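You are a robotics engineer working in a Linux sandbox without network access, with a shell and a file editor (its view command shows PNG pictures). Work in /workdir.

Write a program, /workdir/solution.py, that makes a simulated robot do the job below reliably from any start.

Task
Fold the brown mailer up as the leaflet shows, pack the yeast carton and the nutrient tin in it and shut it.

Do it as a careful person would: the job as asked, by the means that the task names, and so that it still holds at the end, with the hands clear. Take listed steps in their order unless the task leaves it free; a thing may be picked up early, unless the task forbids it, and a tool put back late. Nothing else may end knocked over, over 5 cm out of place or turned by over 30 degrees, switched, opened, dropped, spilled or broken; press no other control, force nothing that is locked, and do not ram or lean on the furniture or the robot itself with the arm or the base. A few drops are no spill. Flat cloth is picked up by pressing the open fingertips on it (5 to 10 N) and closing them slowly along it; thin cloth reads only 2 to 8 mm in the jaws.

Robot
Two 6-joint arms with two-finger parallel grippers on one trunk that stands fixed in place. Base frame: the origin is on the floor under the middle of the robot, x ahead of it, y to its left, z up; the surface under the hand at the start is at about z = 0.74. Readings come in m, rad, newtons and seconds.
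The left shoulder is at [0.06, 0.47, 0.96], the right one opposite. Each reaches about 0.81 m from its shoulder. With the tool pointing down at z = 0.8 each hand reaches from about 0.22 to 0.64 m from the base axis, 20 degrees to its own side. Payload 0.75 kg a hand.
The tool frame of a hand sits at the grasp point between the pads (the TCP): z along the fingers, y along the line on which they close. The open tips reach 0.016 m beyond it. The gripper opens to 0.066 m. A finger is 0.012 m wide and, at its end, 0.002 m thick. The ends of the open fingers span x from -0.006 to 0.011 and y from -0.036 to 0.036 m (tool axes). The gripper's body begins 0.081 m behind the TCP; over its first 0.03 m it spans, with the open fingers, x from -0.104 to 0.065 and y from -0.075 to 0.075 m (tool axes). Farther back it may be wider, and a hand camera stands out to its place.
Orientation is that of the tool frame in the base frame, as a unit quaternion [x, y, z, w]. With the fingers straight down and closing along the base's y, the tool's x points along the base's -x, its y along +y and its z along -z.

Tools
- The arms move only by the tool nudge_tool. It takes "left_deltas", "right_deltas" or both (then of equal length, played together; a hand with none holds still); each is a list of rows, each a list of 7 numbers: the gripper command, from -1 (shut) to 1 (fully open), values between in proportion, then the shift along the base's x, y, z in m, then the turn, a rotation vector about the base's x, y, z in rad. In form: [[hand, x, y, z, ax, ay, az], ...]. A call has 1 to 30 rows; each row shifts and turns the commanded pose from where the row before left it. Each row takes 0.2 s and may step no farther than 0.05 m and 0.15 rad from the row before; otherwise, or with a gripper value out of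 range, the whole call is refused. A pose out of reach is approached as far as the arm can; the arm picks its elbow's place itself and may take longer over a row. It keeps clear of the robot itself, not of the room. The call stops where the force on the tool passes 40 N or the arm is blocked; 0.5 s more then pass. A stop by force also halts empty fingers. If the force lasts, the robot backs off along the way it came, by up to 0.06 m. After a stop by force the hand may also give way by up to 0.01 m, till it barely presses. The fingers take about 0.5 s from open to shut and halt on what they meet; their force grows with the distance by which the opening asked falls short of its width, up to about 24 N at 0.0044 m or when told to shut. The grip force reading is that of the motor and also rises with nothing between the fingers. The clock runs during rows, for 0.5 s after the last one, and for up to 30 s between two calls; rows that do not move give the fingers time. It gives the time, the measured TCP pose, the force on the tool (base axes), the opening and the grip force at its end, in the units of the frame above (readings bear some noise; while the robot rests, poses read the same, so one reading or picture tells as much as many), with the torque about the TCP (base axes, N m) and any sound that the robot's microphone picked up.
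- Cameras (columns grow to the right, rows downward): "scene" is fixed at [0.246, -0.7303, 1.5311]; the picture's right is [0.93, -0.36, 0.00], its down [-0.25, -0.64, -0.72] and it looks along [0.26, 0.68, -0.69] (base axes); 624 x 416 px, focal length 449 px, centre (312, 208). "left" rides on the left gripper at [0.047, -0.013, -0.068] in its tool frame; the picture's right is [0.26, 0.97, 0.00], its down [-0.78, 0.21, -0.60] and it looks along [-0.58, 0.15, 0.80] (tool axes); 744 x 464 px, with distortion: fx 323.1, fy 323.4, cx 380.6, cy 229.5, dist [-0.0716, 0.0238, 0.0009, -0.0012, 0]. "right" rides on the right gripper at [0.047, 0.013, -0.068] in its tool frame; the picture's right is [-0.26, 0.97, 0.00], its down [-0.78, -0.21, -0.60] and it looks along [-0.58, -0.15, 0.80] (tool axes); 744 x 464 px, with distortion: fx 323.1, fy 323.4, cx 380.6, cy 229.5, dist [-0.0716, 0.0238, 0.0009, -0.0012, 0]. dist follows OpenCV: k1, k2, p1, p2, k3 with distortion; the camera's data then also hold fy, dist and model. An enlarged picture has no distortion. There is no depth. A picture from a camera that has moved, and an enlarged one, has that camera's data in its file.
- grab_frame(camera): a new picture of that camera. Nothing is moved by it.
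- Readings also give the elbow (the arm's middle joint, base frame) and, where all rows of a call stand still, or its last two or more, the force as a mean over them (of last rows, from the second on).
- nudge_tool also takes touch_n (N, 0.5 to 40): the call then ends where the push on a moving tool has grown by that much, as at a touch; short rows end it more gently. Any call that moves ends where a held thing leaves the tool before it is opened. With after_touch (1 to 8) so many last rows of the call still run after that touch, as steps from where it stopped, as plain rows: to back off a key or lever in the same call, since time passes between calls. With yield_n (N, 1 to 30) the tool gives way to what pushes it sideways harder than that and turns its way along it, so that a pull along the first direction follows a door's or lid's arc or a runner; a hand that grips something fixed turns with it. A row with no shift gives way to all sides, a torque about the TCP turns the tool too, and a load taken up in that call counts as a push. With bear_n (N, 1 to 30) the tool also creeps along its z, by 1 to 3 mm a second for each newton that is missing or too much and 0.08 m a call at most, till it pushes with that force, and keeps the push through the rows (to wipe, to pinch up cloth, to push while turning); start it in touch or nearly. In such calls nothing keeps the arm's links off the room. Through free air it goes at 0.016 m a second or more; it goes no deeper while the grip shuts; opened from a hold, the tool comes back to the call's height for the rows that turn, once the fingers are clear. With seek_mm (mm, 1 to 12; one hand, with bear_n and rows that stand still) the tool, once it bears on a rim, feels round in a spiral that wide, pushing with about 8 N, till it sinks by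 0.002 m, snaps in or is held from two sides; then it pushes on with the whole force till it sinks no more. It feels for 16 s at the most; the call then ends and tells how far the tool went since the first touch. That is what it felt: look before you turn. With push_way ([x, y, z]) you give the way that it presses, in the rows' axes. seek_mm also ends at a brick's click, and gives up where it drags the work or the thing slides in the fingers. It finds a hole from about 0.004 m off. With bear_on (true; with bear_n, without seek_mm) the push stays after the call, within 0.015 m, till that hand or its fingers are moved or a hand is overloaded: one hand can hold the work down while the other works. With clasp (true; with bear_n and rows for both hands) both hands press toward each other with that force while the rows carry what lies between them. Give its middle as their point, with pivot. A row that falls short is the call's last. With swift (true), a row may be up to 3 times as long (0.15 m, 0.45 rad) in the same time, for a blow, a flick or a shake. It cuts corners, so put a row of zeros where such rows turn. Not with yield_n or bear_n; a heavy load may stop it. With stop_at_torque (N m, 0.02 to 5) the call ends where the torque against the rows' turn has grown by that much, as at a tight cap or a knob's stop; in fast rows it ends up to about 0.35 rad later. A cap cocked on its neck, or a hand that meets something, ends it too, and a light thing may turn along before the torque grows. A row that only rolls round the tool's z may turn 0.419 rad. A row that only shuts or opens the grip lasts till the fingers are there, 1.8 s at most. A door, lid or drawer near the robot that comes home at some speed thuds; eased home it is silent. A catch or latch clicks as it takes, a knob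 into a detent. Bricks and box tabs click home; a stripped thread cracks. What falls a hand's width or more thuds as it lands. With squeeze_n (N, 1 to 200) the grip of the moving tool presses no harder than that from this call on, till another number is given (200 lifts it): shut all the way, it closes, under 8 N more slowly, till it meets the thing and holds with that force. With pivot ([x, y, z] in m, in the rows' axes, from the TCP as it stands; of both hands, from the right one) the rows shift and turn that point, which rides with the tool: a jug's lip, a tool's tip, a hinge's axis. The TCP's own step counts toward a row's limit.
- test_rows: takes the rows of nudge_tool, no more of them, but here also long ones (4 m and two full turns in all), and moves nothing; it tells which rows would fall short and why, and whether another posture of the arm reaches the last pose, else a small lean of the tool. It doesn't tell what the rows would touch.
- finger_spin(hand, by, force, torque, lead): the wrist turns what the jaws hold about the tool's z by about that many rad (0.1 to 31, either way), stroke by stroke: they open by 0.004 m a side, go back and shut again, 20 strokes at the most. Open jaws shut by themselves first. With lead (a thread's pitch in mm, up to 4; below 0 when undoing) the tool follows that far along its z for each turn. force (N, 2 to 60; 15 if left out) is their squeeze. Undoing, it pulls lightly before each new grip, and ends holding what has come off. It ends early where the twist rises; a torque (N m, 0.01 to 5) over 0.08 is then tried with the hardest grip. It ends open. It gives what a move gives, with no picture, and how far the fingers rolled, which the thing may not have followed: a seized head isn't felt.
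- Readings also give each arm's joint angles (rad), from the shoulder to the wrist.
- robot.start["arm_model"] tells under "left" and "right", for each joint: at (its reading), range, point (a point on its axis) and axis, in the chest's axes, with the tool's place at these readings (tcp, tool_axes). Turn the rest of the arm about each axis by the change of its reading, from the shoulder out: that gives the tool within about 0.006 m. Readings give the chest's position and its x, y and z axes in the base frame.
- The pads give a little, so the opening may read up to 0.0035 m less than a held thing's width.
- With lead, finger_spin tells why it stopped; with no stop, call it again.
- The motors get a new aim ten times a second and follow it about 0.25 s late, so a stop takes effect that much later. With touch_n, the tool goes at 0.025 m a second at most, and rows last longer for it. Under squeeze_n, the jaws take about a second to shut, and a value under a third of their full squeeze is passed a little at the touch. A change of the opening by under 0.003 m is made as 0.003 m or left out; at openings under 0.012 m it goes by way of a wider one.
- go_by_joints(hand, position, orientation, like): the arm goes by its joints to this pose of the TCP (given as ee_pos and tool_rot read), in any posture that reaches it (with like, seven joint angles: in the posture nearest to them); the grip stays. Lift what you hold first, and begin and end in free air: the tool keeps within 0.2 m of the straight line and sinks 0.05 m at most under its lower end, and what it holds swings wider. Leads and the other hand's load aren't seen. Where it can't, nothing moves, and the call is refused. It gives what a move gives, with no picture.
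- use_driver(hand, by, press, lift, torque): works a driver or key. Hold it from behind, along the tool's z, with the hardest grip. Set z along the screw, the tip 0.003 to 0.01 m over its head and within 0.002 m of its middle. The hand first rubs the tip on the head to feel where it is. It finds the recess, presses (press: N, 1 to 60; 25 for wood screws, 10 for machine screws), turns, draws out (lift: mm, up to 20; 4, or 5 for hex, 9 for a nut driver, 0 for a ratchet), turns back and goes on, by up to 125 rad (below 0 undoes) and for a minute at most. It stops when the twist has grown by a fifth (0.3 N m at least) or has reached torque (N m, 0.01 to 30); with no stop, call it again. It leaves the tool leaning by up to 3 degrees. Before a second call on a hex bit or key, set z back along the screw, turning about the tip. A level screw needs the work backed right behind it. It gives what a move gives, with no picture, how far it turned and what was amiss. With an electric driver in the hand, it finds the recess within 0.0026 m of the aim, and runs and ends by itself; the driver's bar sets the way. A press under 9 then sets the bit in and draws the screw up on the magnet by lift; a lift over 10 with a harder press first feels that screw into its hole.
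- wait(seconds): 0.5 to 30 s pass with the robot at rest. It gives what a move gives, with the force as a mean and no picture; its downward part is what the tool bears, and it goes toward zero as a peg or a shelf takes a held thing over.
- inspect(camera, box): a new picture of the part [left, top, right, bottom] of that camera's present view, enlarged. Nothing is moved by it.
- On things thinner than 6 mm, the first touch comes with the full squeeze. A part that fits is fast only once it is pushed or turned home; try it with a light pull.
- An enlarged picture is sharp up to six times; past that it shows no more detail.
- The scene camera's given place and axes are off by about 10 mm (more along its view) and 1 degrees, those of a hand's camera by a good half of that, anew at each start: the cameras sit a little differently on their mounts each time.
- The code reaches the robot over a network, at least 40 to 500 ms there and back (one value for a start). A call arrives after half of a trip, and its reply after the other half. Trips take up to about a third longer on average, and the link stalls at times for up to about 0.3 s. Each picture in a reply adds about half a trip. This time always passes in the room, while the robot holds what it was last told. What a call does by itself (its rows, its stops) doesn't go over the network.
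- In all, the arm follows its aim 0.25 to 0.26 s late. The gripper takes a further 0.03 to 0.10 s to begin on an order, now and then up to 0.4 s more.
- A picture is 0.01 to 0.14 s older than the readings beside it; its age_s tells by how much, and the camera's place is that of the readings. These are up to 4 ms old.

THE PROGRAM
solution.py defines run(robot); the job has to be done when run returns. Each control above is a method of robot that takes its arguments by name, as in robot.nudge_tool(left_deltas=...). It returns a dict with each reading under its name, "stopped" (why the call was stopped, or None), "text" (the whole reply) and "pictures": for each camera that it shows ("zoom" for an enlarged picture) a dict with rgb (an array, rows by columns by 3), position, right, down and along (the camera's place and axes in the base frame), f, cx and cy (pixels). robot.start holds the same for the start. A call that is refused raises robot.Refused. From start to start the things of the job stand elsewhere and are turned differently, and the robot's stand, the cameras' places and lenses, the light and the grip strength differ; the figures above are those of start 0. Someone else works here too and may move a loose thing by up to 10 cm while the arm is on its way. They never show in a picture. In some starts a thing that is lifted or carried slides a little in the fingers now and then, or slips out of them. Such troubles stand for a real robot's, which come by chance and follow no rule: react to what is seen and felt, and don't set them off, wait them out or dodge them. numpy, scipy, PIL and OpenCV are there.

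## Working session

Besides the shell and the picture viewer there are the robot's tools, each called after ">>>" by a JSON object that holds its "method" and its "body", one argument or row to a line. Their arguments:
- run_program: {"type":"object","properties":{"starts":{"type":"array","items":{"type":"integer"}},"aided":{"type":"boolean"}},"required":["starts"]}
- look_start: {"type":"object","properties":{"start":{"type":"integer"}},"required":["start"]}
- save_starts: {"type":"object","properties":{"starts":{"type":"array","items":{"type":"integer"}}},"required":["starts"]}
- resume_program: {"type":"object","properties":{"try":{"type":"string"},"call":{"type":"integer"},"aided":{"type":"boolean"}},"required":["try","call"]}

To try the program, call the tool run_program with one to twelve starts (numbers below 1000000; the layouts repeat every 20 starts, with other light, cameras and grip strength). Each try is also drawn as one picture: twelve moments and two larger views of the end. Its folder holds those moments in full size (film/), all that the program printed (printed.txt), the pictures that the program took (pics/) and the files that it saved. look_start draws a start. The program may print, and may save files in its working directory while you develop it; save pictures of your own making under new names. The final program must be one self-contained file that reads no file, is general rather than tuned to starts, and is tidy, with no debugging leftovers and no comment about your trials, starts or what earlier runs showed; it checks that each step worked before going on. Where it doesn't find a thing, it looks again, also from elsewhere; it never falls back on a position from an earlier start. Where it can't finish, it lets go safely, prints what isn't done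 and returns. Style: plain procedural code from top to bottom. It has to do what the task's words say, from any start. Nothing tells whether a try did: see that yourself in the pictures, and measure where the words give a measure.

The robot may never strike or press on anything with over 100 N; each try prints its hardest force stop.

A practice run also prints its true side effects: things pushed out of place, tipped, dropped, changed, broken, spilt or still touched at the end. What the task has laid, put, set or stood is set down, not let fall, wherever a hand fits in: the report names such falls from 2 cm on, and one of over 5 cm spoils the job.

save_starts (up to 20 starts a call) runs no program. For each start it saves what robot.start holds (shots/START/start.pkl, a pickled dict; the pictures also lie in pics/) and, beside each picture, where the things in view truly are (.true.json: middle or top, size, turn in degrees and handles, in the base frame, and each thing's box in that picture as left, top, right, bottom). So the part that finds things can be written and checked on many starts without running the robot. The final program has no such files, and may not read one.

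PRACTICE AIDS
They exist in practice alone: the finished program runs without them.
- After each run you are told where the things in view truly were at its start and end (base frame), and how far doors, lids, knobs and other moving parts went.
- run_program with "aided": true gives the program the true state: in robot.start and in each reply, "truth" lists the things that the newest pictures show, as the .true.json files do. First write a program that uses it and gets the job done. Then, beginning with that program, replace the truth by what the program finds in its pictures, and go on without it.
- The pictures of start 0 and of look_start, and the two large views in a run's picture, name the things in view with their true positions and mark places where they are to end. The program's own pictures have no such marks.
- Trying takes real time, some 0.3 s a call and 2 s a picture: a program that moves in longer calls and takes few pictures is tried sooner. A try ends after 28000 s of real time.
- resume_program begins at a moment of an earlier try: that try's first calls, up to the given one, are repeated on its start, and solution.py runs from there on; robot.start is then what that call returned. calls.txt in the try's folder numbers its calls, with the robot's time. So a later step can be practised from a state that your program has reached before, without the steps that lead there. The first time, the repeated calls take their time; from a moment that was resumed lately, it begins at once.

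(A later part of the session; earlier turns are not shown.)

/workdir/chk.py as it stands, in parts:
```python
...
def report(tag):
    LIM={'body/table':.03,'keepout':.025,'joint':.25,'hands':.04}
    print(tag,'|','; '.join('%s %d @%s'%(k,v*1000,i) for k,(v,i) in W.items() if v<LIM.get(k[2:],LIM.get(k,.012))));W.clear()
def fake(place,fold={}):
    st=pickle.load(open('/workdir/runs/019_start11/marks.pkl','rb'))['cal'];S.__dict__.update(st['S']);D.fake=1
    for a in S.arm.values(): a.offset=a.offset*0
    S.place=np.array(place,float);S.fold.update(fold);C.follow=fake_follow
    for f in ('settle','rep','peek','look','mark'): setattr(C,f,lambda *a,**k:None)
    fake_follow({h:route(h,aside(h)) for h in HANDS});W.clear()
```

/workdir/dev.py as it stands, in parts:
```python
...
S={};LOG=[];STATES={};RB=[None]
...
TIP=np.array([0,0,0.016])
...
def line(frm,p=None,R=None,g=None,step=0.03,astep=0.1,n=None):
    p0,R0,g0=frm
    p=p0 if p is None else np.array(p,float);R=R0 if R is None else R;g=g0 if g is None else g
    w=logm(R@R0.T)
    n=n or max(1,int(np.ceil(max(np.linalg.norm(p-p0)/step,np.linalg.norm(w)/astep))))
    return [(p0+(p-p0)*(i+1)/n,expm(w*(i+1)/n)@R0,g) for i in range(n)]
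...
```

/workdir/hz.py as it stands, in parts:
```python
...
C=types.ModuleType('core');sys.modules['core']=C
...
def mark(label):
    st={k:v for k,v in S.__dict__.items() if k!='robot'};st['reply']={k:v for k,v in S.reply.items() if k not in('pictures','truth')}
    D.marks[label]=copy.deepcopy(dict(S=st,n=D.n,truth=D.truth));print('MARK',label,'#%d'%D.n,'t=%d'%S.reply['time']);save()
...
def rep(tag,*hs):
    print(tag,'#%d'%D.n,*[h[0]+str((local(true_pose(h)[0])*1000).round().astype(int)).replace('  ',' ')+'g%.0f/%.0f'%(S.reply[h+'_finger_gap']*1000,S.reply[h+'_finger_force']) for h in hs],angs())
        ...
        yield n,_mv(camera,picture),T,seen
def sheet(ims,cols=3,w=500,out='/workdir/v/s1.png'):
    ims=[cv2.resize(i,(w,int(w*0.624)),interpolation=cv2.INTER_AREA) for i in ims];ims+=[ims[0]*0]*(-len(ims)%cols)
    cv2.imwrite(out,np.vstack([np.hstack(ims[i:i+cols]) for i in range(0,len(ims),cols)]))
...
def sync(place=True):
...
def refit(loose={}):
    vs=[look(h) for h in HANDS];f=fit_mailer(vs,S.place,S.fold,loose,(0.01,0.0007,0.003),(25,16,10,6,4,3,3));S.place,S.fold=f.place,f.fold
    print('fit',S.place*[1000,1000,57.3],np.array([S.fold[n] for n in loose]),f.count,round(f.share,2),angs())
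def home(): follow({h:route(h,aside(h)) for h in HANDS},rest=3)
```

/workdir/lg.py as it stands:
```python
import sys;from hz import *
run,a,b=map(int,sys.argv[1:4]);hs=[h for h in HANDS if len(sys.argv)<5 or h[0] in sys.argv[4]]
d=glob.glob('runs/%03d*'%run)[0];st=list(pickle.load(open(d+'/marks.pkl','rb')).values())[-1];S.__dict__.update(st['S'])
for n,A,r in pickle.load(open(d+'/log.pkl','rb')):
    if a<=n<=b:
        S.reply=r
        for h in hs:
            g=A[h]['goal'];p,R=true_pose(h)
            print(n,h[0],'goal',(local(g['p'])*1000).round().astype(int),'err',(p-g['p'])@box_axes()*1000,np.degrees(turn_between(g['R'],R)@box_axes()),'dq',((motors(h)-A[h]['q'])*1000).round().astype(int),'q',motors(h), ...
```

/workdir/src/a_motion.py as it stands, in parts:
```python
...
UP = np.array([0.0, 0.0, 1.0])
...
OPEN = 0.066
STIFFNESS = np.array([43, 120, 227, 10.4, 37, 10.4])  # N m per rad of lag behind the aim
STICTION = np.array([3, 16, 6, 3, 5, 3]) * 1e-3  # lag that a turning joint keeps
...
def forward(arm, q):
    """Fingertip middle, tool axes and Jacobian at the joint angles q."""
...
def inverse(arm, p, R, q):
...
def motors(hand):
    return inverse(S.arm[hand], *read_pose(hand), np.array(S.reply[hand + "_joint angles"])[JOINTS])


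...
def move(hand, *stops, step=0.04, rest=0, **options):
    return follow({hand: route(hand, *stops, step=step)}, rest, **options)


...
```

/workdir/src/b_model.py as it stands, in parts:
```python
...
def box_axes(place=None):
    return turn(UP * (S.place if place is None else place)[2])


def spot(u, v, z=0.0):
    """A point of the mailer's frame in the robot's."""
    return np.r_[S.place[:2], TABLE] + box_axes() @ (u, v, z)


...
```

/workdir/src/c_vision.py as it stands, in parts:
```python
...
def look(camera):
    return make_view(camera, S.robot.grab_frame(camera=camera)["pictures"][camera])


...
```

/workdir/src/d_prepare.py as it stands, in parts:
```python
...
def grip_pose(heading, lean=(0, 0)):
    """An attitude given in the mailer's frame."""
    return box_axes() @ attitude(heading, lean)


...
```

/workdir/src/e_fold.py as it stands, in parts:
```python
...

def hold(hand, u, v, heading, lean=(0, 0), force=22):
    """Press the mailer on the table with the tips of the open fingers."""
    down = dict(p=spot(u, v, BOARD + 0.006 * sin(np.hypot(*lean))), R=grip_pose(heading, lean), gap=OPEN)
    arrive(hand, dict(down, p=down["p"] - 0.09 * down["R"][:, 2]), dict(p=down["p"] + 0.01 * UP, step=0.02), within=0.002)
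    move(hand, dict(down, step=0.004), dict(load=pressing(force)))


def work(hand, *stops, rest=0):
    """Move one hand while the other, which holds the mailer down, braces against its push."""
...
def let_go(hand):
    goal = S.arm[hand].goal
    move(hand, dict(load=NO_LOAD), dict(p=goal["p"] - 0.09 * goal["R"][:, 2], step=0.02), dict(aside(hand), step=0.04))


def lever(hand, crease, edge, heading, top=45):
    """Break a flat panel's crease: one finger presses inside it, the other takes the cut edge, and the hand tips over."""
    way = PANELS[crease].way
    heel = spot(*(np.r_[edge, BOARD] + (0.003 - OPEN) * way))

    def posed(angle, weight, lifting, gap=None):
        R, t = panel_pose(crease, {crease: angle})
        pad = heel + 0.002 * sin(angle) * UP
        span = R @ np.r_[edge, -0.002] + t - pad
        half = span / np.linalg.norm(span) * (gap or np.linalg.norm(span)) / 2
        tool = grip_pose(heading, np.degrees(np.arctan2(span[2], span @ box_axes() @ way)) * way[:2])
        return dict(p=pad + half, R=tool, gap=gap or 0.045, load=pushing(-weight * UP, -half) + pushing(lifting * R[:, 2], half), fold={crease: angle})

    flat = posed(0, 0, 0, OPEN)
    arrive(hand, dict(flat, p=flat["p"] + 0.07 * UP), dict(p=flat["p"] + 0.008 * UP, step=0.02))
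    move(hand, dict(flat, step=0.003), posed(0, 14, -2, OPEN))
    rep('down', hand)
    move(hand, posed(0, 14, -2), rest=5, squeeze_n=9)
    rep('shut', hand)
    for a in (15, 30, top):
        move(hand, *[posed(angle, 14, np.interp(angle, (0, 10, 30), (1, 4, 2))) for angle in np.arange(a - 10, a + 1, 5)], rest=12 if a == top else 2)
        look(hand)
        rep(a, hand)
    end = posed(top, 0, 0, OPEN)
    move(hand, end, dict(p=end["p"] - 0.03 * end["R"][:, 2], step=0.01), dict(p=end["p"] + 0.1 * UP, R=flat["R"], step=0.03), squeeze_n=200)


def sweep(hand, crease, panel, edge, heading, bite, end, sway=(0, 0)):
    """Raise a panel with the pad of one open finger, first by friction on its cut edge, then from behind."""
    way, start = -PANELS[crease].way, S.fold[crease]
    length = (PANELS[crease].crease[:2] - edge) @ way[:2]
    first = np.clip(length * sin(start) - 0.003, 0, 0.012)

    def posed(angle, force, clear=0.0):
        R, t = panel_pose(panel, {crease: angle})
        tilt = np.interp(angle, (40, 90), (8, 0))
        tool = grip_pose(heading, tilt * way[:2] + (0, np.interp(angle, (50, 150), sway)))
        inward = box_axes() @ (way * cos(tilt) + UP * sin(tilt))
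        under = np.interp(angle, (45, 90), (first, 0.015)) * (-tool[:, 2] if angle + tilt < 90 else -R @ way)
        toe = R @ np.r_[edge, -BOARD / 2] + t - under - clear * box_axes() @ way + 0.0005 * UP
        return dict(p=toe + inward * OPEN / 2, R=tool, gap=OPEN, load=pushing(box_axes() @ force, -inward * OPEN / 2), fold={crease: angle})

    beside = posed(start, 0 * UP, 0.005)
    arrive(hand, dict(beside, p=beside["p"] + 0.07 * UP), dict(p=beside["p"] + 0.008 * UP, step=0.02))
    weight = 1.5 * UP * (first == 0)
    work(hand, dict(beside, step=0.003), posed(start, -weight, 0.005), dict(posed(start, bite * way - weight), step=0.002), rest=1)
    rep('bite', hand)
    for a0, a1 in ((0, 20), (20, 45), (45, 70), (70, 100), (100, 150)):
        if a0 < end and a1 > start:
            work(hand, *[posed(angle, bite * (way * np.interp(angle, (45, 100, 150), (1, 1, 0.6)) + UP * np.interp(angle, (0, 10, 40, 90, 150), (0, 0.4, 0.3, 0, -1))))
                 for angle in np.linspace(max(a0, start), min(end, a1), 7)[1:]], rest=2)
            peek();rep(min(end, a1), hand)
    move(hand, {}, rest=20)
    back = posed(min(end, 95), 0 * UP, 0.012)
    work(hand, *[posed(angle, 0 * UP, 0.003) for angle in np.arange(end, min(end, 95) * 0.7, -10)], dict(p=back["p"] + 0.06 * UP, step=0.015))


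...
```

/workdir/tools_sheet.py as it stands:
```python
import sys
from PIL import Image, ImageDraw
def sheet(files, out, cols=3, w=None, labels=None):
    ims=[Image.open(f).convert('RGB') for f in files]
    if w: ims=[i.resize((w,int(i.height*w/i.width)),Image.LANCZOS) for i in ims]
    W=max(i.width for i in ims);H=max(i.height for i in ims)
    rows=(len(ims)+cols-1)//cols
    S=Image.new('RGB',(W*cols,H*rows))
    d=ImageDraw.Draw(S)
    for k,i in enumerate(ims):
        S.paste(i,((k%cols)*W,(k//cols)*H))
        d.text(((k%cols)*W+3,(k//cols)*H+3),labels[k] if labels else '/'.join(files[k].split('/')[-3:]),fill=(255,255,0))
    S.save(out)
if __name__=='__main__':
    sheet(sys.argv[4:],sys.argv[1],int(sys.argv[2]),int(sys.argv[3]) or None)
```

>>> {"method": "resume_program", "body": {
  "try": "runs/023_start0",
  "call": 44,
  "aided": true
}}

```text
start 0: the program ran to its end; ended at 161 s after 52 calls; force stops 1, the hardest at 40 N; side effects: none; picture: runs/024_start0/film.png
truly, at the start (base frame, m): brown mailer middle [0.336, 0.055, 0.741], turned -100.0 degrees; yeast carton middle [0.536, 0.36, 0.749], turned -179.0 degrees; brown mailer inside top [0.34, 0.054, 0.743], turned -100.0 degrees; nutrient tin middle [0.466, -0.263, 0.749], turned 156.0 degrees; brown mailer left outer wall middle [0.357, 0.177, 0.741], turned to 0.0 degrees (shut 90.0, open 0.0); brown mailer left front ear middle [0.267, 0.186, 0.741], turned to -0.0 degrees (shut 90.0, open 0.0); brown mailer left wall top middle [0.363, 0.21, 0.741], turned to 0.0 degrees (shut 90.0, open 0.0); brown mailer left inner wall middle [0.369, 0.243, 0.741], turned to 0.0 degrees (shut 90.0, open 0.0); brown mailer front wall middle [0.245, 0.071, 0.741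], turned to 0.0 degrees (shut 90.0, open 0.0); brown mailer left back ear middle [0.445, 0.155, 0.741], turned to 0.0 degrees (shut 90.0, open 0.0); brown mailer right outer wall middle [0.314, -0.067, 0.741], turned to 0.0 degrees (shut 90.0, open 0.0); brown mailer right front ear middle [0.226, -0.045, 0.741], turned to -0.0 degrees (shut 90.0, open 0.0); brown mailer right wall top middle [0.309, -0.101, 0.741], turned to 0.0 degrees (shut 90.0, open 0.0); brown mailer right inner wall middle [0.303, -0.134, 0.741], turned to 0.0 degrees (shut 90.0, open 0.0); brown mailer back wall middle [0.427, 0.039, 0.741], turned to -0.0 degrees (shut 90.0, open 0.0); brown mailer right back ear middle [0.405, -0.076, 0.741], turned to 0.0 degrees (shut 90.0, open 0.0)
truly, at the end (base frame, m): brown mailer middle [0.393, 0.065, 0.742], turned -91.0 degrees; yeast carton middle [0.536, 0.36, 0.749], turned -179.0 degrees; brown mailer inside top [0.397, 0.065, 0.743], turned -91.0 degrees; nutrient tin middle [0.466, -0.263, 0.749], turned 156.0 degrees; brown mailer left front ear middle [0.306, 0.185, 0.746], turned to 0.0 degrees (shut 90.0, open 0.0); brown mailer left inner wall middle [0.398, 0.257, 0.742], turned to 0.0 degrees (shut 90.0, open 0.0); brown mailer right inner wall middle [0.388, -0.126, 0.742], turned to 0.0 degrees (shut 90.0, open 0.0); brown mailer left wall top middle [0.397, 0.223, 0.742], turned to 0.0 degrees (shut 90.0, open 0.0); brown mailer right front ear middle [0.3, -0.05, 0.746], turned to 0.0 degrees (shut 90.0, open 0.0); brown mailer right wall top middle [0.389, -0.092, 0.742], turned to -0.0 degrees (shut 90.0, open 0.0); brown mailer left outer wall middle [0.396, 0.189, 0.742], turned to -0.0 degrees (shut 90.0, open 0.0);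 brown mailer right outer wall middle [0.39, -0.059, 0.742], turned to 0.0 degrees (shut 90.0, open 0.0); brown mailer front wall middle [0.302, 0.068, 0.746], turned to 9.4 degrees (shut 90.0, open 0.0); brown mailer left back ear middle [0.487, 0.18, 0.742], turned to 0.0 degrees (shut 90.0, open 0.0); brown mailer right back ear middle [0.481, -0.054, 0.742], turned to 0.0 degrees (shut 90.0, open 0.0); brown mailer back wall middle [0.485, 0.063, 0.742], turned to -0.0 degrees (shut 90.0, open 0.0)
truly, parts that move: brown mailer left outer wall turns from 90 (shut) to 0 (open) degrees: 0 at the start, 0 to 0 on the way, -0 at the end; brown mailer left front ear turns from 90 (shut) to 0 (open) degrees: -0 at the start, -0 to -0 on the way, 0 at the end; brown mailer left wall top turns from 90 (shut) to 0 (open) degrees: 0 at the start, 0 to 0 on the way, 0 at the end; brown mailer left inner wall turns from 90 (shut) to 0 (open) degrees: 0 at the start, 0 to 0 on the way, 0 at the end; brown mailer front wall turns from 90 (shut) to 0 (open) degrees: 0 at the start, 0 to 27.3 on the way, 9.4 at the end; brown mailer left back ear turns from 90 (shut) to 0 (open) degrees: 0 at the start, 0 to 0 on the way, 0 at the end; brown mailer right outer wall turns from 90 (shut) to 0 (open) degrees: 0 at the start, 0 to 0.1 on the way, 0 at the end; brown mailer right front ear turns from 90 (shut) to 0 (open) degrees: -0 at the start, -0 to -0 on the way, 0 at the end
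RESUME MISMATCH: use call 44 61.2 60.7
down #47 l[-92 61  1]g65/0  @377,73,0
shut #48 l[-90 61  1]g61/7  @377,73,0
15 #50 l[-90 61  8]g61/8 F=14 @377,73,0
30 #52 l[-87 60 15]g60/7 F=27 @378,72,0
45 #54 l[-75 64 15]g42/0 F=8 @379,74,0
down #57 l[ 92 102  3]g63/0 F=8 @380,73,0
shut #58 l[ 98 103  2]g46/3 F=8 @378,74,-1
15 #60 l[ 90 104  6]g44/0 F=8 @375,73,1
30 #62 l[ 82 104 11]g43/0 F=8 @372,71,2
45 #64 l[ 77 105 16]g42/0 F=8 @372,69,4
sync #67 F=8 @370,68,4 unseen ['B', 'Lid', 'Tk', 'rlw']
fit [372.7  71.    3.9] [8.2 0.1] 885 1.0 F=8 @370,68,4
MARK levered #69 t=103
STOP #71 stopped in row 11 (right hand): the force on the tool passed its limit at 40 N (the readings are from after the stop); t
bite #77 l[-70 -21 13]g66/0 F=9 @391,66,-1
20 #80 l[-66 -20 25]g66/0 F=9 @393,65,-1
45 #82 l[-53 -19 45]g66/0 F=9 @393,65,-1
70 #84 l[-31 -21 54]g66/0 F=9 @393,65,-1
100 #86 l[ -5 -16 50]g66/0 F=9 @393,65,-1
150 #88 l[ 20 -17 23]g66/0 F=9 @393,65,-1
sync #91 F=9 @393,65,-1 unseen ['Lid', 'Tk', 'llw', 'liw']
MARK front #91 t=147
sync #94 F=9 @393,65,-1 unseen ['Lid', 'Tk', 'llw', 'rlw']
fit [395.8  68.2  -1.5] [ 9.3  0.4 -0.4] 920 1.0 F=9 @393,65,-1
MARK walls #96 t=160
```

```bash
cd /workdir && python3 lg.py 23 48 51 l; python3 lg.py 24 46 54 l; python3 lg.py 24 70 72 r
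```

```text
48 l goal [118 -23  15] err [-0.3  1.6 -3.7] [0.2 0.1 0.1] dq [-1  3  6  1 -6 -2] q [ 0.6  1.   0.9  0.4  1.  -1.1] F [ 15 -11  -6] g66/0
49 l goal [118 -23  15] err [-1.7 -0.3 -0.6] [ 0.2  0.4 -0.4] dq [ 1  5 -8  1 12 -3] q [ 0.6  1.   0.9  0.4  1.  -1.1] F [-5  3 -5] g66/0
50 l goal [118 -23   5] err [ 0.7 -1.   0. ] [ 1.1 -1.1 -0.3] dq [ 10   6 -17 -35   8  21] q [ 0.6  1.   0.9  0.3  1.  -1.1] F [ 6 -7 30] g66/0
51 l goal [118 -23   5] err [ 0.7 -1.   0.1] [ 1.2 -1.2 -0.5] dq [ 10   5 -17 -37   8  20] q [ 0.6  1.   0.9  0.3  1.  -1.1] F [ 7 -8 31] g66/0
46 l goal [-110   64    9] err [0.  0.6 0. ] [ 0.1  0.2 -0.2] dq [-2  0 -1  2  3 -6] q [ 1.   0.5  1.9 -0.   0.7 -0.5] F [-1  0  4] g66/0
47 l goal [-110   64    1] err [-0.8  1.  -0.1] [ 0.1  0.5 -0.2] dq [ -3   0   0  11   6 -15] q [ 1.   0.5  1.9 -0.   0.7 -0.5] F [ 4 -2 33] g65/0
48 l goal [-108   64    1] err [-0.1  0.8 -0.3] [0.1 0.3 0.2] dq [-3  1 -1  7  4 -5] q [ 1.   0.5  1.9 -0.   0.7 -0.5] F [-3  5 32] g61/7
49 l goal [-107   64    9] err [-0.3  0.7 -1. ] [0.4 0.3 0.2] dq [-1  5 -5 -2  9  5] q [ 0.9  0.6  1.8  0.2  0.9 -0.8] F [-10   6  23] g61/8
51 l goal [-105   64   17] err [-0.2  0.4 -1.9] [ 1.1 -0.5 -0.3] dq [  9   6  -7 -20   3  19] q [ 0.8  0.7  1.6  0.4  1.2 -0.9] F [-18   6  27] g60/7
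53 l goal [-100   64   23] err [ 7.1  3.9 -8. ] [ 0.4 -2.7 -2.3] dq [  6   7  -7 -49 -26 -17] q [ 0.7  0.9  1.4  0.4  1.5 -1. ] F [-13   1  23] g42/0
70 r goal [  -5 -187   14] err [ 0.8 -0.4  0.4] [ 0.2 -0.3 -0.3] dq [ -1  -4   7   2 -11   0] q [0.7 0.6 1.7 0.3 0.7 2. ] F [-7 -8  5] g66/0
71 r goal [  -5 -187    4] err [ 0.9  0.6 -1.3] [-0.6 -0.4 -0.2] dq [  5   5  -7 -22   0  25] q [0.7 0.7 1.7 0.3 0.7 2.1] F [0 0 1] g65/0
72 r goal [  -4 -186    3] err [0.1 0.  0.2] [ 0.   0.  -0.2] dq [0 0 0 0 0 3] q [0.7 0.7 1.7 0.3 0.7 2.1] F [-2 -3  1] g66/0
```

```bash
cd /workdir && cat > t6.py <<'E'
from hz import *
X=[];Y=[]
for run in (23,24):
    d=glob.glob('runs/%03d*'%run)[0];st=list(pickle.load(open(d+'/marks.pkl','rb')).values())[-1];S.__dict__.update(st['S'])
    for n,A,r in pickle.load(open(d+'/log.pkl','rb')):
        S.reply=r
        if run==24 and n>70: break
        for h in HANDS:
            a=S.arm[h];q=motors(h);qt=inverse(a,*A[h]['told'],q);p,R,J=forward(a,q)
            F=-np.array(r[h+'_force']);M=-np.array(r[h+'_moment'])+np.cross(-R@TIP,F)
            X.append(qt-q);Y.append(J.T@np.r_[F,M])
X=np.array(X);Y=np.array(Y);np.set_printoptions(precision=2)
for j in range(6):
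    k=np.polyfit(X[:,j],Y[:,j],1);o=np.argsort(X[:,j])[[0,2,len(X)//4,len(X)//2,-len(X)//4,-8,-4,-1]]
    print(j,k,np.std(Y[:,j]-np.polyval(k,X[:,j])).round(3),(X[o,j]*1000).round(),Y[o,j])
E
python3 t6.py
```

```text
0 [131.62   0.04] 0.645 [-102.  -22.   -3.    2.    3.   26.   26.   26.] [-11.99  -3.46  -0.12  -1.73  -0.09   4.47   4.09   4.6 ]
1 [184.13   4.43] 2.458 [-68. -51. -37. -19.  -3.  58.  58.  63.] [-6.7  -3.48 -2.18  0.52  1.64 18.32 17.95 16.29]
2 [362.43   2.36] 2.03 [-30. -22. -12.  -4.   4.  18.  18.  20.] [-6.28 -5.21 -1.32  3.76  3.58 10.72 11.29 10.42]
3 [67.37 -0.06] 0.39 [-54. -43.  -4.  -1.   3.   8.  10.  18.] [-5.18 -2.93 -0.05 -0.15 -0.02 -0.45  0.93  1.  ]
4 [80.9   0.17] 1.862 [-15. -11.  -3.   4.   5.  15.  17.  17.] [-4.28 -2.95  2.3   0.74  0.76  1.85  1.94  2.09]
5 [12.2  -0.02] 0.09 [-24. -19.  -3.   2.   4.   8.  11.  15.] [-0.41 -0.51 -0.08 -0.06  0.01  0.08 -0.07  0.25]
```

```bash
cd /workdir && cat > t6.py <<'E'
from hz import *
im=np.full((600,1200,3),255,'u1')
for run,col in ((19,(255,0,0)),(20,(0,160,0)),(23,(0,0,255)),(24,(0,0,0))):
    d=glob.glob('runs/%03d*'%run)[0];st=list(pickle.load(open(d+'/marks.pkl','rb')).values())[-1];S.__dict__.update(st['S'])
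    for n,A,r in pickle.load(open(d+'/log.pkl','rb')):
        S.reply=r
        if run==24 and n>70: break
        for h in HANDS:
            if run==20 and h=='left': continue
            a=S.arm[h];q=motors(h);qt=inverse(a,*A[h]['told'],q);p,R,J=forward(a,q)
            F=-np.array(r[h+'_force']);M=-np.array(r[h+'_moment'])+np.cross(-R@TIP,F)
            x=qt-q;y=J.T@np.r_[F,M]
            for j in range(6):
                c=np.array([200+400*(j%3),150+300*(j//3)]);sy=(10,7,10,25,25,250)[j]
                cv2.circle(im,(int(c[0]+x[j]*1800),int(c[1]-y[j]*sy)),2,col,-1)
                cv2.line(im,(c[0]-180,c[1]),(c[0]+180,c[1]),(180,)*3);cv2.line(im,(c[0],c[1]-140),(c[0],c[1]+140),(180,)*3)
                cv2.putText(im,'j%d +-100mrad, +-%.1fNm'%(j,140/sy),(c[0]-190,c[1]-130),0,0.45,(0,0,0))
cv2.imwrite('v/s1.png',im);print(S.arm['left'].axes.round(2),S.arm['left'].points.round(3),S.arm['left'].tcp)
E
python3 t6.py
```

```text
[[ 0.   0.  -1. ]
 [ 0.8  0.6  0. ]
 [ 0.8  0.6  0. ]
 [-0.6  0.8  0. ]
 [ 0.8  0.6  0. ]
 [ 0.  -0.   1. ]] [[0.1 0.5 0.9]
 [0.1 0.5 1. ]
 [0.1 0.4 1.2]
 [0.3 0.2 1.2]
 [0.3 0.2 1.2]
 [0.3 0.2 1.1]] [0.3 0.2 1. ]
```

View /workdir/v/s1.png

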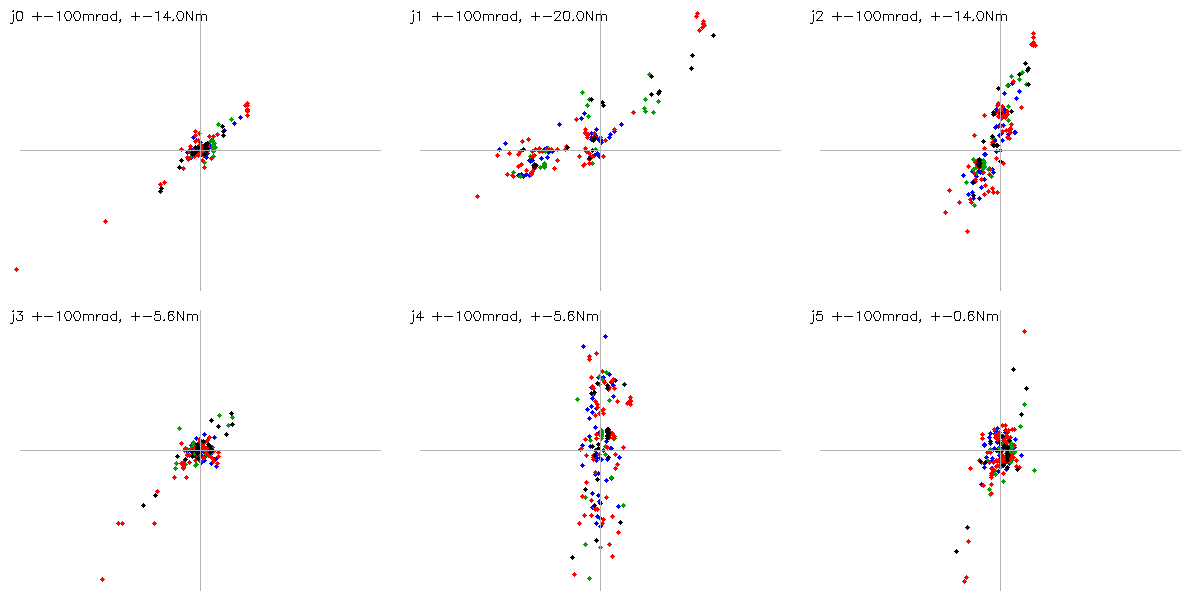

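```bash
cd /workdir && wc -c fitj*.py && cat fitj3.py | head -40; grep -n "K *=" dev.py kin.py | head; python3 lg.py 23 52 57 r; python3 lg.py 22 71 82 r | cut -c1-150
```

```text
 742 fitj.py
 584 fitj2.py
 987 fitj3.py
2313 total
import sys,glob; from dev import *
np.set_printoptions(precision=2,suppress=True,linewidth=200)
M=load_model(pickle.load(open('/workdir/shots/0/start.pkl','rb')))
for f,sl in ((glob.glob('runs/005*/log.pkl')[0],slice(None)),(glob.glob('runs/004*/log.pkl')[0],slice(-40,None)),(glob.glob('runs/007*/log.pkl')[0],slice(0,12))):
  L=pickle.load(open(f,'rb'))[sl]
  for h in H:
    D=[];T0=[];T1=[];T2=[]
    for l in L:
        r=l['r'];q=np.array(r[h+'_joint angles'])[IDX]
        p,R,J,pts=fk(M[h],q,True)
        qc,e=ik(M[h],*l['cmd'][h],q)
        F=np.array(r[h+'_force']);Mo=np.array(r[h+'_moment'])
        D.append(qc-q);T0.append(J[:3].T@F);T1.append(J.T@np.r_[F,Mo-np.cross(R[:,2]*0.2,F)]);T2.append(J[3:].T@Mo)
    D=np.array(D)
    for nm,T in(('Jv',T0),('wrist',T1),('M',T2)):
        T=np.array(T);o=''
        for j in range(6):
            k,b=np.polyfit(D[:,j],T[:,j],1);o+=' | k%.0f r%.2f/%.2f'%(-k,np.std(T[:,j]-k*D[:,j]-b),np.std(T[:,j]))
        print(f[5:8],h,nm,o)
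52 r goal [-115  -19    5] err [ 16.3 -11.6   1.3] [-3.4 -4.2  3.3] dq [  -1    1    7 -107    0   -7] q [ 1.2  0.9  1.2 -0.3  1.   2.9] F [-34 -18   7] g66/1
53 r goal [-112  -20   26] err [ 33.7 -30.8  -5.5] [-4.7 -4.3  1.5] dq [ -42   10   15 -121   -3  -13] q [ 1.1  0.9  1.2 -0.3  1.1  2.9] F [-17  -5  -8] g66/1
56 r goal [-98 -22  47] err [ 34.4 -23.1  -0. ] [-2.4 -3.7 -0.9] dq [-46   9 -10 -83  -5   1] q [ 1.1  0.9  1.1 -0.2  1.2  2.8] F [ -6 -12  -1] g66/0
71 r goal [-89 -45   7] err [-4.   1.1 18.7] [ 0.3 -0.1  0. ] dq [  8 -42   7   7  29  -2] q [ 1.2  0.7  1.5 -0.3  0.9  2.9] F [0 4 4] g66/0
72 r goal [-86 -45  28] err [-5.4  2.5 19.4] [ 0.5 -0.5 -0.4] dq [ 15 -41   4  -3  30  19] q [ 1.2  0.7  1.5 -0.3  0.9  2.9] F [ 0 -2 -8] g66/0
75 r goal [-72 -45  49] err [-35.6  11.1  12.5] [ 1.1  2.2 -0.7] dq [ 57 -35  14  48  24  43] q [ 1.2  0.7  1.4 -0.2  1.   2.9] F [ -5 -14   0] g66/0
77 r goal [-50 -45  52] err [-43.2  12.6  11.3] [ 1.3  3.1 -1.2] dq [ 62 -42  36  63  13  54] q [ 1.2  0.7  1.3 -0.   1.1  2.7] F [ -7 -16   1] g66/0
79 r goal [-22 -45  47] err [-47.2  11.1   8. ] [ 0.9  3.3 -1.3] dq [ 63 -52  73  64  -6  61] q [1.1 0.8 1.2 0.  1.2 2.6] F [ -9 -17   2] g66/0
81 r goal [ 10 -45  26] err [-56.7  10.   -0.2] [-0.1  4.6 -1.3] dq [ 70 -51 104  74 -11  64] q [1.1 0.9 1.1 0.  1.2 2.6] F [ -9 -14   2] g66/0
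```

```bash
cd /workdir && python3 fitj3.py 2>&1 | grep -E "wrist|M " | head -8; grep -n "43" dev.py kin.py | head -3; cat > t7.py <<'E'
from hz import *
np.set_printoptions(precision=2)
for run,ns in ((23,((50,'left'),(52,'right'),(53,'right'),(56,'right'),(56,'left'))),(24,((47,'left'),(48,'left'),(49,'left'),(51,'left'),(57,'left'))),(22,((65,'left'),))):
    d=glob.glob('runs/%03d*'%run)[0];st=list(pickle.load(open(d+'/marks.pkl','rb')).values())[-1];S.__dict__.update(st['S'])
    L={n:(A,r) for n,A,r in pickle.load(open(d+'/log.pkl','rb'))}
    for n,h in ns:
        A,r=L[n];S.reply=r
        a=S.arm[h];q=motors(h);qt=inverse(a,*A[h]['told'],q);p,R,J=forward(a,q)
        F=-np.array(r[h+'_force']);M=-np.array(r[h+'_moment'])+np.cross(-R@TIP,F)
        print(run,n,h[0],'lag',((qt-q-A[h]['sag'])*1000).round(),'tau',J.T@np.r_[F,M],'F',-F.round(),'M',np.array(r[h+'_moment']))
E
python3 t7.py
```

```text
005 left wrist  | k23 r0.26/0.27 | k111 r0.47/1.49 | k187 r0.71/1.45 | k7 r0.07/0.08 | k27 r0.23/0.26 | k-0 r0.06/0.06
005 left M  | k9 r0.09/0.09 | k10 r0.20/0.23 | k24 r0.17/0.23 | k7 r0.07/0.08 | k27 r0.23/0.26 | k-0 r0.06/0.06
005 right wrist  | k51 r0.23/0.28 | k104 r0.41/1.45 | k197 r0.83/1.39 | k13 r0.07/0.09 | k42 r0.22/0.29 | k2 r0.06/0.06
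005 right M  | k6 r0.09/0.09 | k13 r0.20/0.26 | k30 r0.20/0.26 | k13 r0.07/0.09 | k42 r0.22/0.29 | k2 r0.06/0.07
004 left wrist  | k33 r0.36/0.41 | k113 r0.58/2.11 | k97 r1.20/1.59 | k2 r0.08/0.08 | k10 r0.30/0.31 | k-1 r0.05/0.05
004 left M  | k0 r0.12/0.12 | k0 r0.28/0.28 | k-4 r0.27/0.28 | k2 r0.08/0.08 | k10 r0.30/0.31 | k-1 r0.05/0.05
004 right wrist  | k4 r0.33/0.33 | k54 r1.10/1.42 | k135 r1.04/1.59 | k-0 r0.09/0.09 | k8 r0.34/0.35 | k0 r0.06/0.06
004 right M  | k2 r0.17/0.17 | k1 r0.30/0.30 | k-14 r0.27/0.30 | k-0 r0.09/0.09 | k8 r0.34/0.35 | k0 r0.06/0.06
dev.py:9:KJ=np.array([43,120,227,10.4,37,10.4])
23 50 l lag [ -7.  81.  31. -47.  -2. -24.] tau [-0.94 19.13 11.29 -2.94  1.47 -0.52] F [ 6. -7. 30.] M [0.04 1.32 0.07]
23 52 r lag [-104.   16.  -17.  -51.  -11.    4.] tau [-11.99  -2.01  -8.18  -5.18  -4.96   0.02] F [-34. -18.   7.] M [0.32 0.69 0.06]
23 53 r lag [-54. -44. -29. -22.  -6.  10.] tau [-7.15 -6.7  -6.28 -2.95 -1.85  0.47] F [-17.  -5.  -8.] M [0.02 0.22 0.48]
23 56 r lag [-7. -1. -0.  8.  1. -4.] tau [ 0.33 -2.64 -4.26 -0.23 -2.39  0.05] F [ -6. -12.  -1.] M [ 0.2  -0.15  0.11]
23 56 l lag [ 26.  85.  31. -10.  12.  -9.] tau [ 4.6  18.34 10.69 -0.6   1.93 -0.17] F [ 9.  2. 29.] M [ 0.1   0.59 -0.02]
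24 47 l lag [ 6. 71. 21. 10. -4. 19.] tau [ 0.62 13.57  7.53  0.61  0.23  0.25] F [ 4. -2. 33.] M [ 0.54  0.18 -0.24]
24 48 l lag [ 0. 70. 10. 13. -4. 11.] tau [-0.13 11.66  3.7   1.   -1.18  0.32] F [-3.  5. 32.] M [ 0.61 -0.84 -0.31]
24 49 l lag [-10.  48.   9.  -5.  -6.  -7.] tau [-1.75  7.93  0.44 -0.33 -2.24 -0.04] F [-10.   6.  23.] M [ 0.01 -1.04  0.06]
24 51 l lag [-20.  53.  10. -29. -18. -20.] tau [-3.89  8.39 -1.19 -1.83 -4.28 -0.41] F [-18.   6.  27.] M [-0.04 -0.94  0.49]
24 57 l lag [ -9.  82.  13. -11. -16. -19.] tau [-1.1  16.29  6.16 -0.4  -1.56 -0.31] F [-7.  2. 35.] M [ 0.42 -0.4   0.29]
22 65 l lag [ -4.  91.  20. -34.  15. -16.] tau [-1.12 10.54  2.59 -1.67 -2.4  -0.44] F [-13.  10.  22.] M [-0.6   0.47  0.3 ]
```

```bash
cd /workdir
python3 - <<'E'
s=open('/workdir/src/a_motion.py').read()
s=s.replace("[43, 120, 227, 10.4, 37, 10.4]","[115, 160, 280, 70, 70, 20]")
open('/workdir/src/a_motion.py','w').write(s)
s=open('/workdir/src/e_fold.py').read()
s=s.replace("force=22","force=16")
a=s.index("    for a in (15, 30, top):");b=s.index("    end = posed(top")
s=s[:a]+'''    move(hand, *[posed(angle, 15, np.interp(angle, (0, 10, 30), (1, 4, 2))) for angle in np.arange(5, top + 1, 5)], rest=2)
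    look(hand)
    rep(top, hand)
'''+s[b:]
a=s.index("def sweep(");b=s.index("    first = np.clip")
s=s[:a]+'''def sweep(hand, crease, panel, edge, heading, bite, end, sway=(0, 0), way=None):
    """Raise a panel with the pad of one open finger, first by friction on its cut edge, then from behind."""
    start, length = S.fold[crease], (edge - PANELS[crease].crease[:2]) @ PANELS[crease].way[:2]
    way = -PANELS[crease].way if way is None else np.r_[way, 0]
'''+s[b:]
s=s.replace("((0, 20), (20, 45), (45, 70), (70, 100), (100, 150))","((0, 45), (45, 100), (100, 150))").replace("min(end, a1), 7)[1:]","min(end, a1), 10)[1:]")
s=s.replace('''    back = posed(min(end, 95), 0 * UP, 0.012)
    work(hand, *[posed(angle, 0 * UP, 0.003) for angle in np.arange(end, min(end, 95) * 0.7, -10)], dict(p=back["p"] + 0.06 * UP, step=0.015))''','''    back = [posed(angle, 0 * UP, 0.004) for angle in np.linspace(end, 0.5 * end, 6)]
    work(hand, *back, dict(p=back[-1]["p"] + 0.08 * UP, step=0.02))''')
open('/workdir/src/e_fold.py','w').write(s)
E
cat > solution.py <<'E'
import sys,re; sys.path.insert(0,'/workdir')
from hz import *
def run(robot):
    start(robot,23,'cal')
    lever('left','front',(-0.1217,0.06),-90)
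    home();sync(0);refit({'front':5,'back':5})
    hold('right',-0.02,-0.03,-90,(0,20));print(S.reply['right_force'])
    sweep('left','back','left wing',(0.2225,0.115),90+25,5,45,(-20,-20),(-0.883,-0.47))
    let_go('left');let_go('right');home();sync(0);refit({'front':5,'back':5})
    mark('levered')
    hold('right',0.0,-0.19,-90,(0,15));print(S.reply['right_force'])
    sweep('left','front','front',(-0.1217,-0.025),90,2.5,150,(0,-15))
    sync(0);mark('front')
    if S.fold['back']>3:
        move('left',dict(p=spot(0.1,0.1,0.12)))
        sweep('left','back','left wing',(0.2225,0.115),90,1.5,150,(-20,-10))
    let_go('left');let_go('right')
    sync(0);refit({'front':5,'back':5,'lid':3})
    mark('walls')
E
cat > t5.py <<'E'
from chk import *
fake(FAR_PLACE,dict(front=15,back=0))
C.hold('right',-0.02,-0.03,-90,(0,20));report('hold')
C.sweep('left','back','left wing',(0.2225,0.115),90+25,5,45,(-20,-20),(-0.883,-0.47));report('back')
fake(FAR_PLACE,dict(front=15,back=0))
C.hold('right',-0.02,-0.03,-90,(0,20));report('hold')
C.sweep('left','back','left wing',(0.2225,0.115),-90+25,5,45,(-20,-20),(-0.883,-0.47));report('back')
E
python3 t5.py
```

```text
hold | 
back | l joint 82 @j1 0; l left wing 8 @5
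hold | 
back | l joint 82 @j1 0; l left wing 6 @5
```

```bash
cd /workdir && python3 - <<'E'
s=open('/workdir/src/e_fold.py').read()
s=s.replace('''        tool = grip_pose(heading, tilt * way[:2] + (0, np.interp(angle, (50, 150), sway)))
''','''        aslant = np.interp(angle, (50, 150), sway)
        tool = grip_pose(heading, (tilt * way + aslant * np.cross(UP, way))[:2])
''').replace("- clear * box_axes() @ way + 0.0005 * UP","- clear * box_axes() @ way + (0.0005 + 0.006 * abs(sin(aslant))) * UP")
open('/workdir/src/e_fold.py','w').write(s)
for f in ('solution.py','t5.py'):
    s=open(f).read().replace('(-20,-20)','(20,20)').replace('(-20,-10)','(20,10)');open(f,'w').write(s)
E
python3 t5.py
```

```text
hold | 
back | l joint 234 @j1 0
hold | 
back | l joint 234 @j1 0
```

>>> {"method": "resume_program", "body": {
  "try": "runs/023_start0",
  "call": 44,
  "aided": true
}}

```text
start 0: the program ran to its end; ended at 183 s after 52 calls; force stops 0; side effects: none; picture: runs/025_start0/film.png
truly, at the start (base frame, m): brown mailer middle [0.336, 0.055, 0.741], turned -100.0 degrees; yeast carton middle [0.536, 0.36, 0.749], turned -179.0 degrees; brown mailer inside top [0.34, 0.054, 0.743], turned -100.0 degrees; nutrient tin middle [0.466, -0.263, 0.749], turned 156.0 degrees; brown mailer left outer wall middle [0.357, 0.177, 0.741], turned to 0.0 degrees (shut 90.0, open 0.0); brown mailer left front ear middle [0.267, 0.186, 0.741], turned to -0.0 degrees (shut 90.0, open 0.0); brown mailer left wall top middle [0.363, 0.21, 0.741], turned to 0.0 degrees (shut 90.0, open 0.0); brown mailer left inner wall middle [0.369, 0.243, 0.741], turned to 0.0 degrees (shut 90.0, open 0.0); brown mailer front wall middle [0.245, 0.071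, 0.741], turned to 0.0 degrees (shut 90.0, open 0.0); brown mailer left back ear middle [0.445, 0.155, 0.741], turned to 0.0 degrees (shut 90.0, open 0.0); brown mailer right outer wall middle [0.314, -0.067, 0.741], turned to 0.0 degrees (shut 90.0, open 0.0); brown mailer right front ear middle [0.226, -0.045, 0.741], turned to -0.0 degrees (shut 90.0, open 0.0); brown mailer right wall top middle [0.309, -0.101, 0.741], turned to 0.0 degrees (shut 90.0, open 0.0); brown mailer right inner wall middle [0.303, -0.134, 0.741], turned to 0.0 degrees (shut 90.0, open 0.0); brown mailer back wall middle [0.427, 0.039, 0.741], turned to -0.0 degrees (shut 90.0, open 0.0); brown mailer right back ear middle [0.405, -0.076, 0.741], turned to 0.0 degrees (shut 90.0, open 0.0)
truly, at the end (base frame, m): brown mailer middle [0.38, 0.071, 0.742], turned -90.0 degrees; yeast carton middle [0.536, 0.36, 0.749], turned -179.0 degrees; brown mailer inside top [0.384, 0.071, 0.743], turned -90.0 degrees; nutrient tin middle [0.466, -0.263, 0.749], turned 156.0 degrees; brown mailer left inner wall middle [0.38, 0.262, 0.742], turned to -0.1 degrees (shut 90.0, open 0.0); brown mailer right inner wall middle [0.38, -0.12, 0.742], turned to 0.2 degrees (shut 90.0, open 0.0); brown mailer left front ear middle [0.289, 0.188, 0.742], turned to -0.1 degrees (shut 90.0, open 0.0); brown mailer left wall top middle [0.38, 0.229, 0.742], turned to -0.2 degrees (shut 90.0, open 0.0); brown mailer right wall top middle [0.38, -0.087, 0.742], turned to -0.2 degrees (shut 90.0, open 0.0); brown mailer right front ear middle [0.289, -0.046, 0.742], turned to 0.1 degrees (shut 90.0, open 0.0); brown mailer left outer wall middle [0.38, 0.195, 0.742], turned to 0.3 degrees (shut 90.0, open 0.0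); brown mailer right outer wall middle [0.38, -0.053, 0.742], turned to -0.0 degrees (shut 90.0, open 0.0); brown mailer left back ear middle [0.471, 0.188, 0.742], turned to 0.4 degrees (shut 90.0, open 0.0); brown mailer right back ear middle [0.471, -0.046, 0.742], turned to 0.3 degrees (shut 90.0, open 0.0); brown mailer front wall middle [0.288, 0.071, 0.742], turned to 0.9 degrees (shut 90.0, open 0.0); brown mailer back wall middle [0.472, 0.071, 0.742], turned to -0.0 degrees (shut 90.0, open 0.0)
truly, parts that move: brown mailer left outer wall turns from 90 (shut) to 0 (open) degrees: 0 at the start, 0 to 0.3 on the way, 0.3 at the end; brown mailer left front ear turns from 90 (shut) to 0 (open) degrees: -0 at the start, -0.1 to -0 on the way, -0.1 at the end; brown mailer left wall top turns from 90 (shut) to 0 (open) degrees: 0 at the start, -0.2 to 0 on the way, -0.2 at the end; brown mailer left inner wall turns from 90 (shut) to 0 (open) degrees: 0 at the start, -0.1 to 0 on the way, -0.1 at the end; brown mailer front wall turns from 90 (shut) to 0 (open) degrees: 0 at the start, 0 to 0.9 on the way, 0.9 at the end; brown mailer left back ear turns from 90 (shut) to 0 (open) degrees: 0 at the start, 0 to 0.4 on the way, 0.4 at the end; brown mailer right outer wall turns from 90 (shut) to 0 (open) degrees: 0 at the start, 0 to 0 on the way, -0 at the end; brown mailer right front ear turns from 90 (shut) to 0 (open) degrees: -0 at the start, -0 to 0.1 on the way, 0.1 at the end
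RESUME MISMATCH: use call 44 61.2 60.7
down #46 l[-93 60  1]g66/0  @377,73,0
shut #47 l[-94 60  1]g62/7  @377,73,0
45 #49 l[-81 60 17]g44/0  @376,73,0
sync #52  @380,73,0 unseen ['Lid', 'Tk', 'llw', 'rlw']
fit [382.9  75.5   0. ] [0.1 0.1] 898 1.0  @380,73,0
[4.7, 7.0, 22.2]
bite #62 l[186 92  7]g66/0  @380,73,0
45 #65 l[138 89 123]g66/0  @380,73,0
sync #72  @380,71,0 unseen ['Lid', 'Tk', 'llw', 'rlw']
fit [382.6  74.    0.1] [0.1 0.1] 897 1.0  @380,71,0
MARK levered #74 t=129
[-7.1, -7.6, 24.0]
bite #81 l[-88 -25  4]g66/0  @380,71,0
45 #83 l[-67 -22 47]g66/0  @380,71,0
100 #85 l[-16 -22 48]g66/0  @380,71,0
150 #87 l[ 13 -24 23]g66/0  @380,71,0
sync #90  @380,71,0 unseen ['Lid', 'Tk', 'llw', 'liw']
MARK front #90 t=167
sync #94  @380,71,0 unseen ['Lid', 'Tk', 'llw', 'rlw']
fit [383.1  73.9  -0. ] [ 0.9  0.3 -0.2] 900 1.0  @380,71,0
MARK walls #96 t=181
```

```bash
cd /workdir; python3 lg.py 25 45 49 l | cut -c1-170; python3 lg.py 25 59 65 l | cut -c1-170; python3 lg.py 25 79 83 l | cut -c1-170; ls runs/025_start0/pics | grep png | tr '\n' ' '; sed -n 45,70p runs/025_start0/calls.txt | cut -c1-100
```

```text
45 l goal [-95  61   9] err [-0.3 -0.4  0.8] [-0.  -0.  -0.4] dq [ 1 -2  0  1  1 -7] q [ 1.   0.5  1.9 -0.   0.7 -0.5] F [ 2 -1  5] g66/0
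46 l goal [-95  61   1] err [-1.   0.2 -0.1] [0.2 0.  0.2] dq [ 3  0  0 -3  4  8] q [ 1.   0.5  1.9 -0.   0.7 -0.5] F [ 1  1 28] g66/0
47 l goal [-94  61   1] err [-3.8  0.  -0.5] [0.3 0.4 0.3] dq [6 1 1 5 7 7] q [ 1.   0.5  1.9 -0.   0.7 -0.5] F [-11  10  30] g62/7
48 l goal [-86  61  23] err [ 1.1  0.2 -6.7] [0.1 0.  0.2] dq [-2 16 -6  0 -9 -2] q [ 0.7  0.9  1.4  0.5  1.5 -1. ] F [-8  4 16] g44/0
59 l goal [198 104  15] err [-2.4  0.4 -4.8] [0.1 0.7 0.6] dq [ 1  6  4  2 -1 11] q [0.4 1.  1.  0.4 1.  2.2] F [18 -7 -5] g66/0
60 l goal [198 104  15] err [-1.9  1.6 -5.4] [0.5 0.5 0. ] dq [ 0  9  0 -6  3  5] q [0.4 1.  1.  0.4 1.  2.2] F [ 2  0 -6] g66/0
61 l goal [198 104  15] err [ 1.3 -1.5  1.7] [-0.3 -0.3 -0.2] dq [ 0  0 -3  5 -2 -6] q [0.4 1.  1.  0.4 1.  2.2] F [18 -5 -6] g66/0
62 l goal [193 101   7] err [-7.4 -7.3  0.1] [-0.   0.7 -1. ] dq [15 -2  5  4  9  0] q [0.4 1.  1.1 0.5 1.  2.2] F [19 -5 -3] g66/0
63 l goal [147 101 121] err [ -9.2 -10.6   2.4] [-0.6  1.  -1.5] dq [18 -1 -4 17 20 -8] q [0.4 0.6 1.3 0.4 1.1 2.3] F [18 -8 -2] g66/0
79 l goal [-95 -25  13] err [0.7 0.2 1.5] [-0.3 -0.1  0.1] dq [-2 -5  5  0 -5  1] q [ 1.1  0.7  1.6 -0.1  0.8  2.8] F [ 1 -4  5] g66/0
80 l goal [-95 -25  13] err [ 0.1  0.1 -0. ] [ 0.  -0.1  0.2] dq [ 1  0  0 -3  0  5] q [ 1.1  0.7  1.6 -0.1  0.8  2.8] F [-6 13  3] g66/0
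81 l goal [-90 -25   5] err [ 0.6 -0.3 -1.3] [ 0.4 -0.1 -0.1] dq [ 1  7 -8 -5  7  0] q [ 1.1  0.7  1.6 -0.1  0.8  2.8] F [-9 13  4] g66/0
82 l goal [-73 -25  48] err [ 5.1  2.6 -0.8] [ 0.1 -0.2  0.7] dq [-10   3  -3  -5   1   5] q [ 1.1  0.6  1.5 -0.1  1.   2.7] F [-1  1 -8] g66/0
055_right.png 061_left.png 066_scene.png 067_left.png 068_right.png 081_scene.png 082_zoom.png 092_scene.png 093_left.png 094_right.png 105_zoom.png 108_zoom.png 110_zoom.png 114_scene.png 119_scene.png 120_left.png 121_right.png 45 64.5 s nudge_tool
46 67.0 s nudge_tool
47 68.9 s nudge_tool
48 72.0 s nudge_tool
49 72.2 s grab_frame
50 76.0 s nudge_tool
51 78.5 s nudge_tool
52 78.7 s grab_frame
53 79.0 s grab_frame
54 79.2 s grab_frame
55 85.8 s nudge_tool
56 88.3 s nudge_tool
57 95.0 s nudge_tool
58 96.1 s nudge_tool
59 97.2 s nudge_tool
60 98.3 s nudge_tool
61 99.3 s nudge_tool
62 101.6 s nudge_tool
63 104.5 s nudge_tool
64 104.7 s grab_frame
65 105.0 s inspect
66 110.0 s nudge_tool
67 112.9 s nudge_tool
68 119.7 s nudge_tool
69 126.4 s nudge_tool
70 127.5 s nudge_tool
```

```bash
cd /workdir && python3 tools_sheet.py v/s1.png 2 744 runs/025_start0/pics/061_left.png runs/024_start0/pics/$(ls runs/024_start0/pics | grep left.png | sed -n 1p) runs/024_start0/pics/$(ls runs/024_start0/pics | grep left.png | sed -n 2p) runs/025_start0/pics/105_zoom.png; python3 lg.py 24 47 48 l | cut -c1-170
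```

```text
47 l goal [-110   64    1] err [-0.8  1.  -0.1] [ 0.1  0.5 -0.2] dq [ -3   0   0  11   6 -15] q [ 1.   0.5  1.9 -0.   0.7 -0.5] F [ 4 -2 33] g65/0
48 l goal [-108   64    1] err [-0.1  0.8 -0.3] [0.1 0.3 0.2] dq [-3  1 -1  7  4 -5] q [ 1.   0.5  1.9 -0.   0.7 -0.5] F [-3  5 32] g61/7
```

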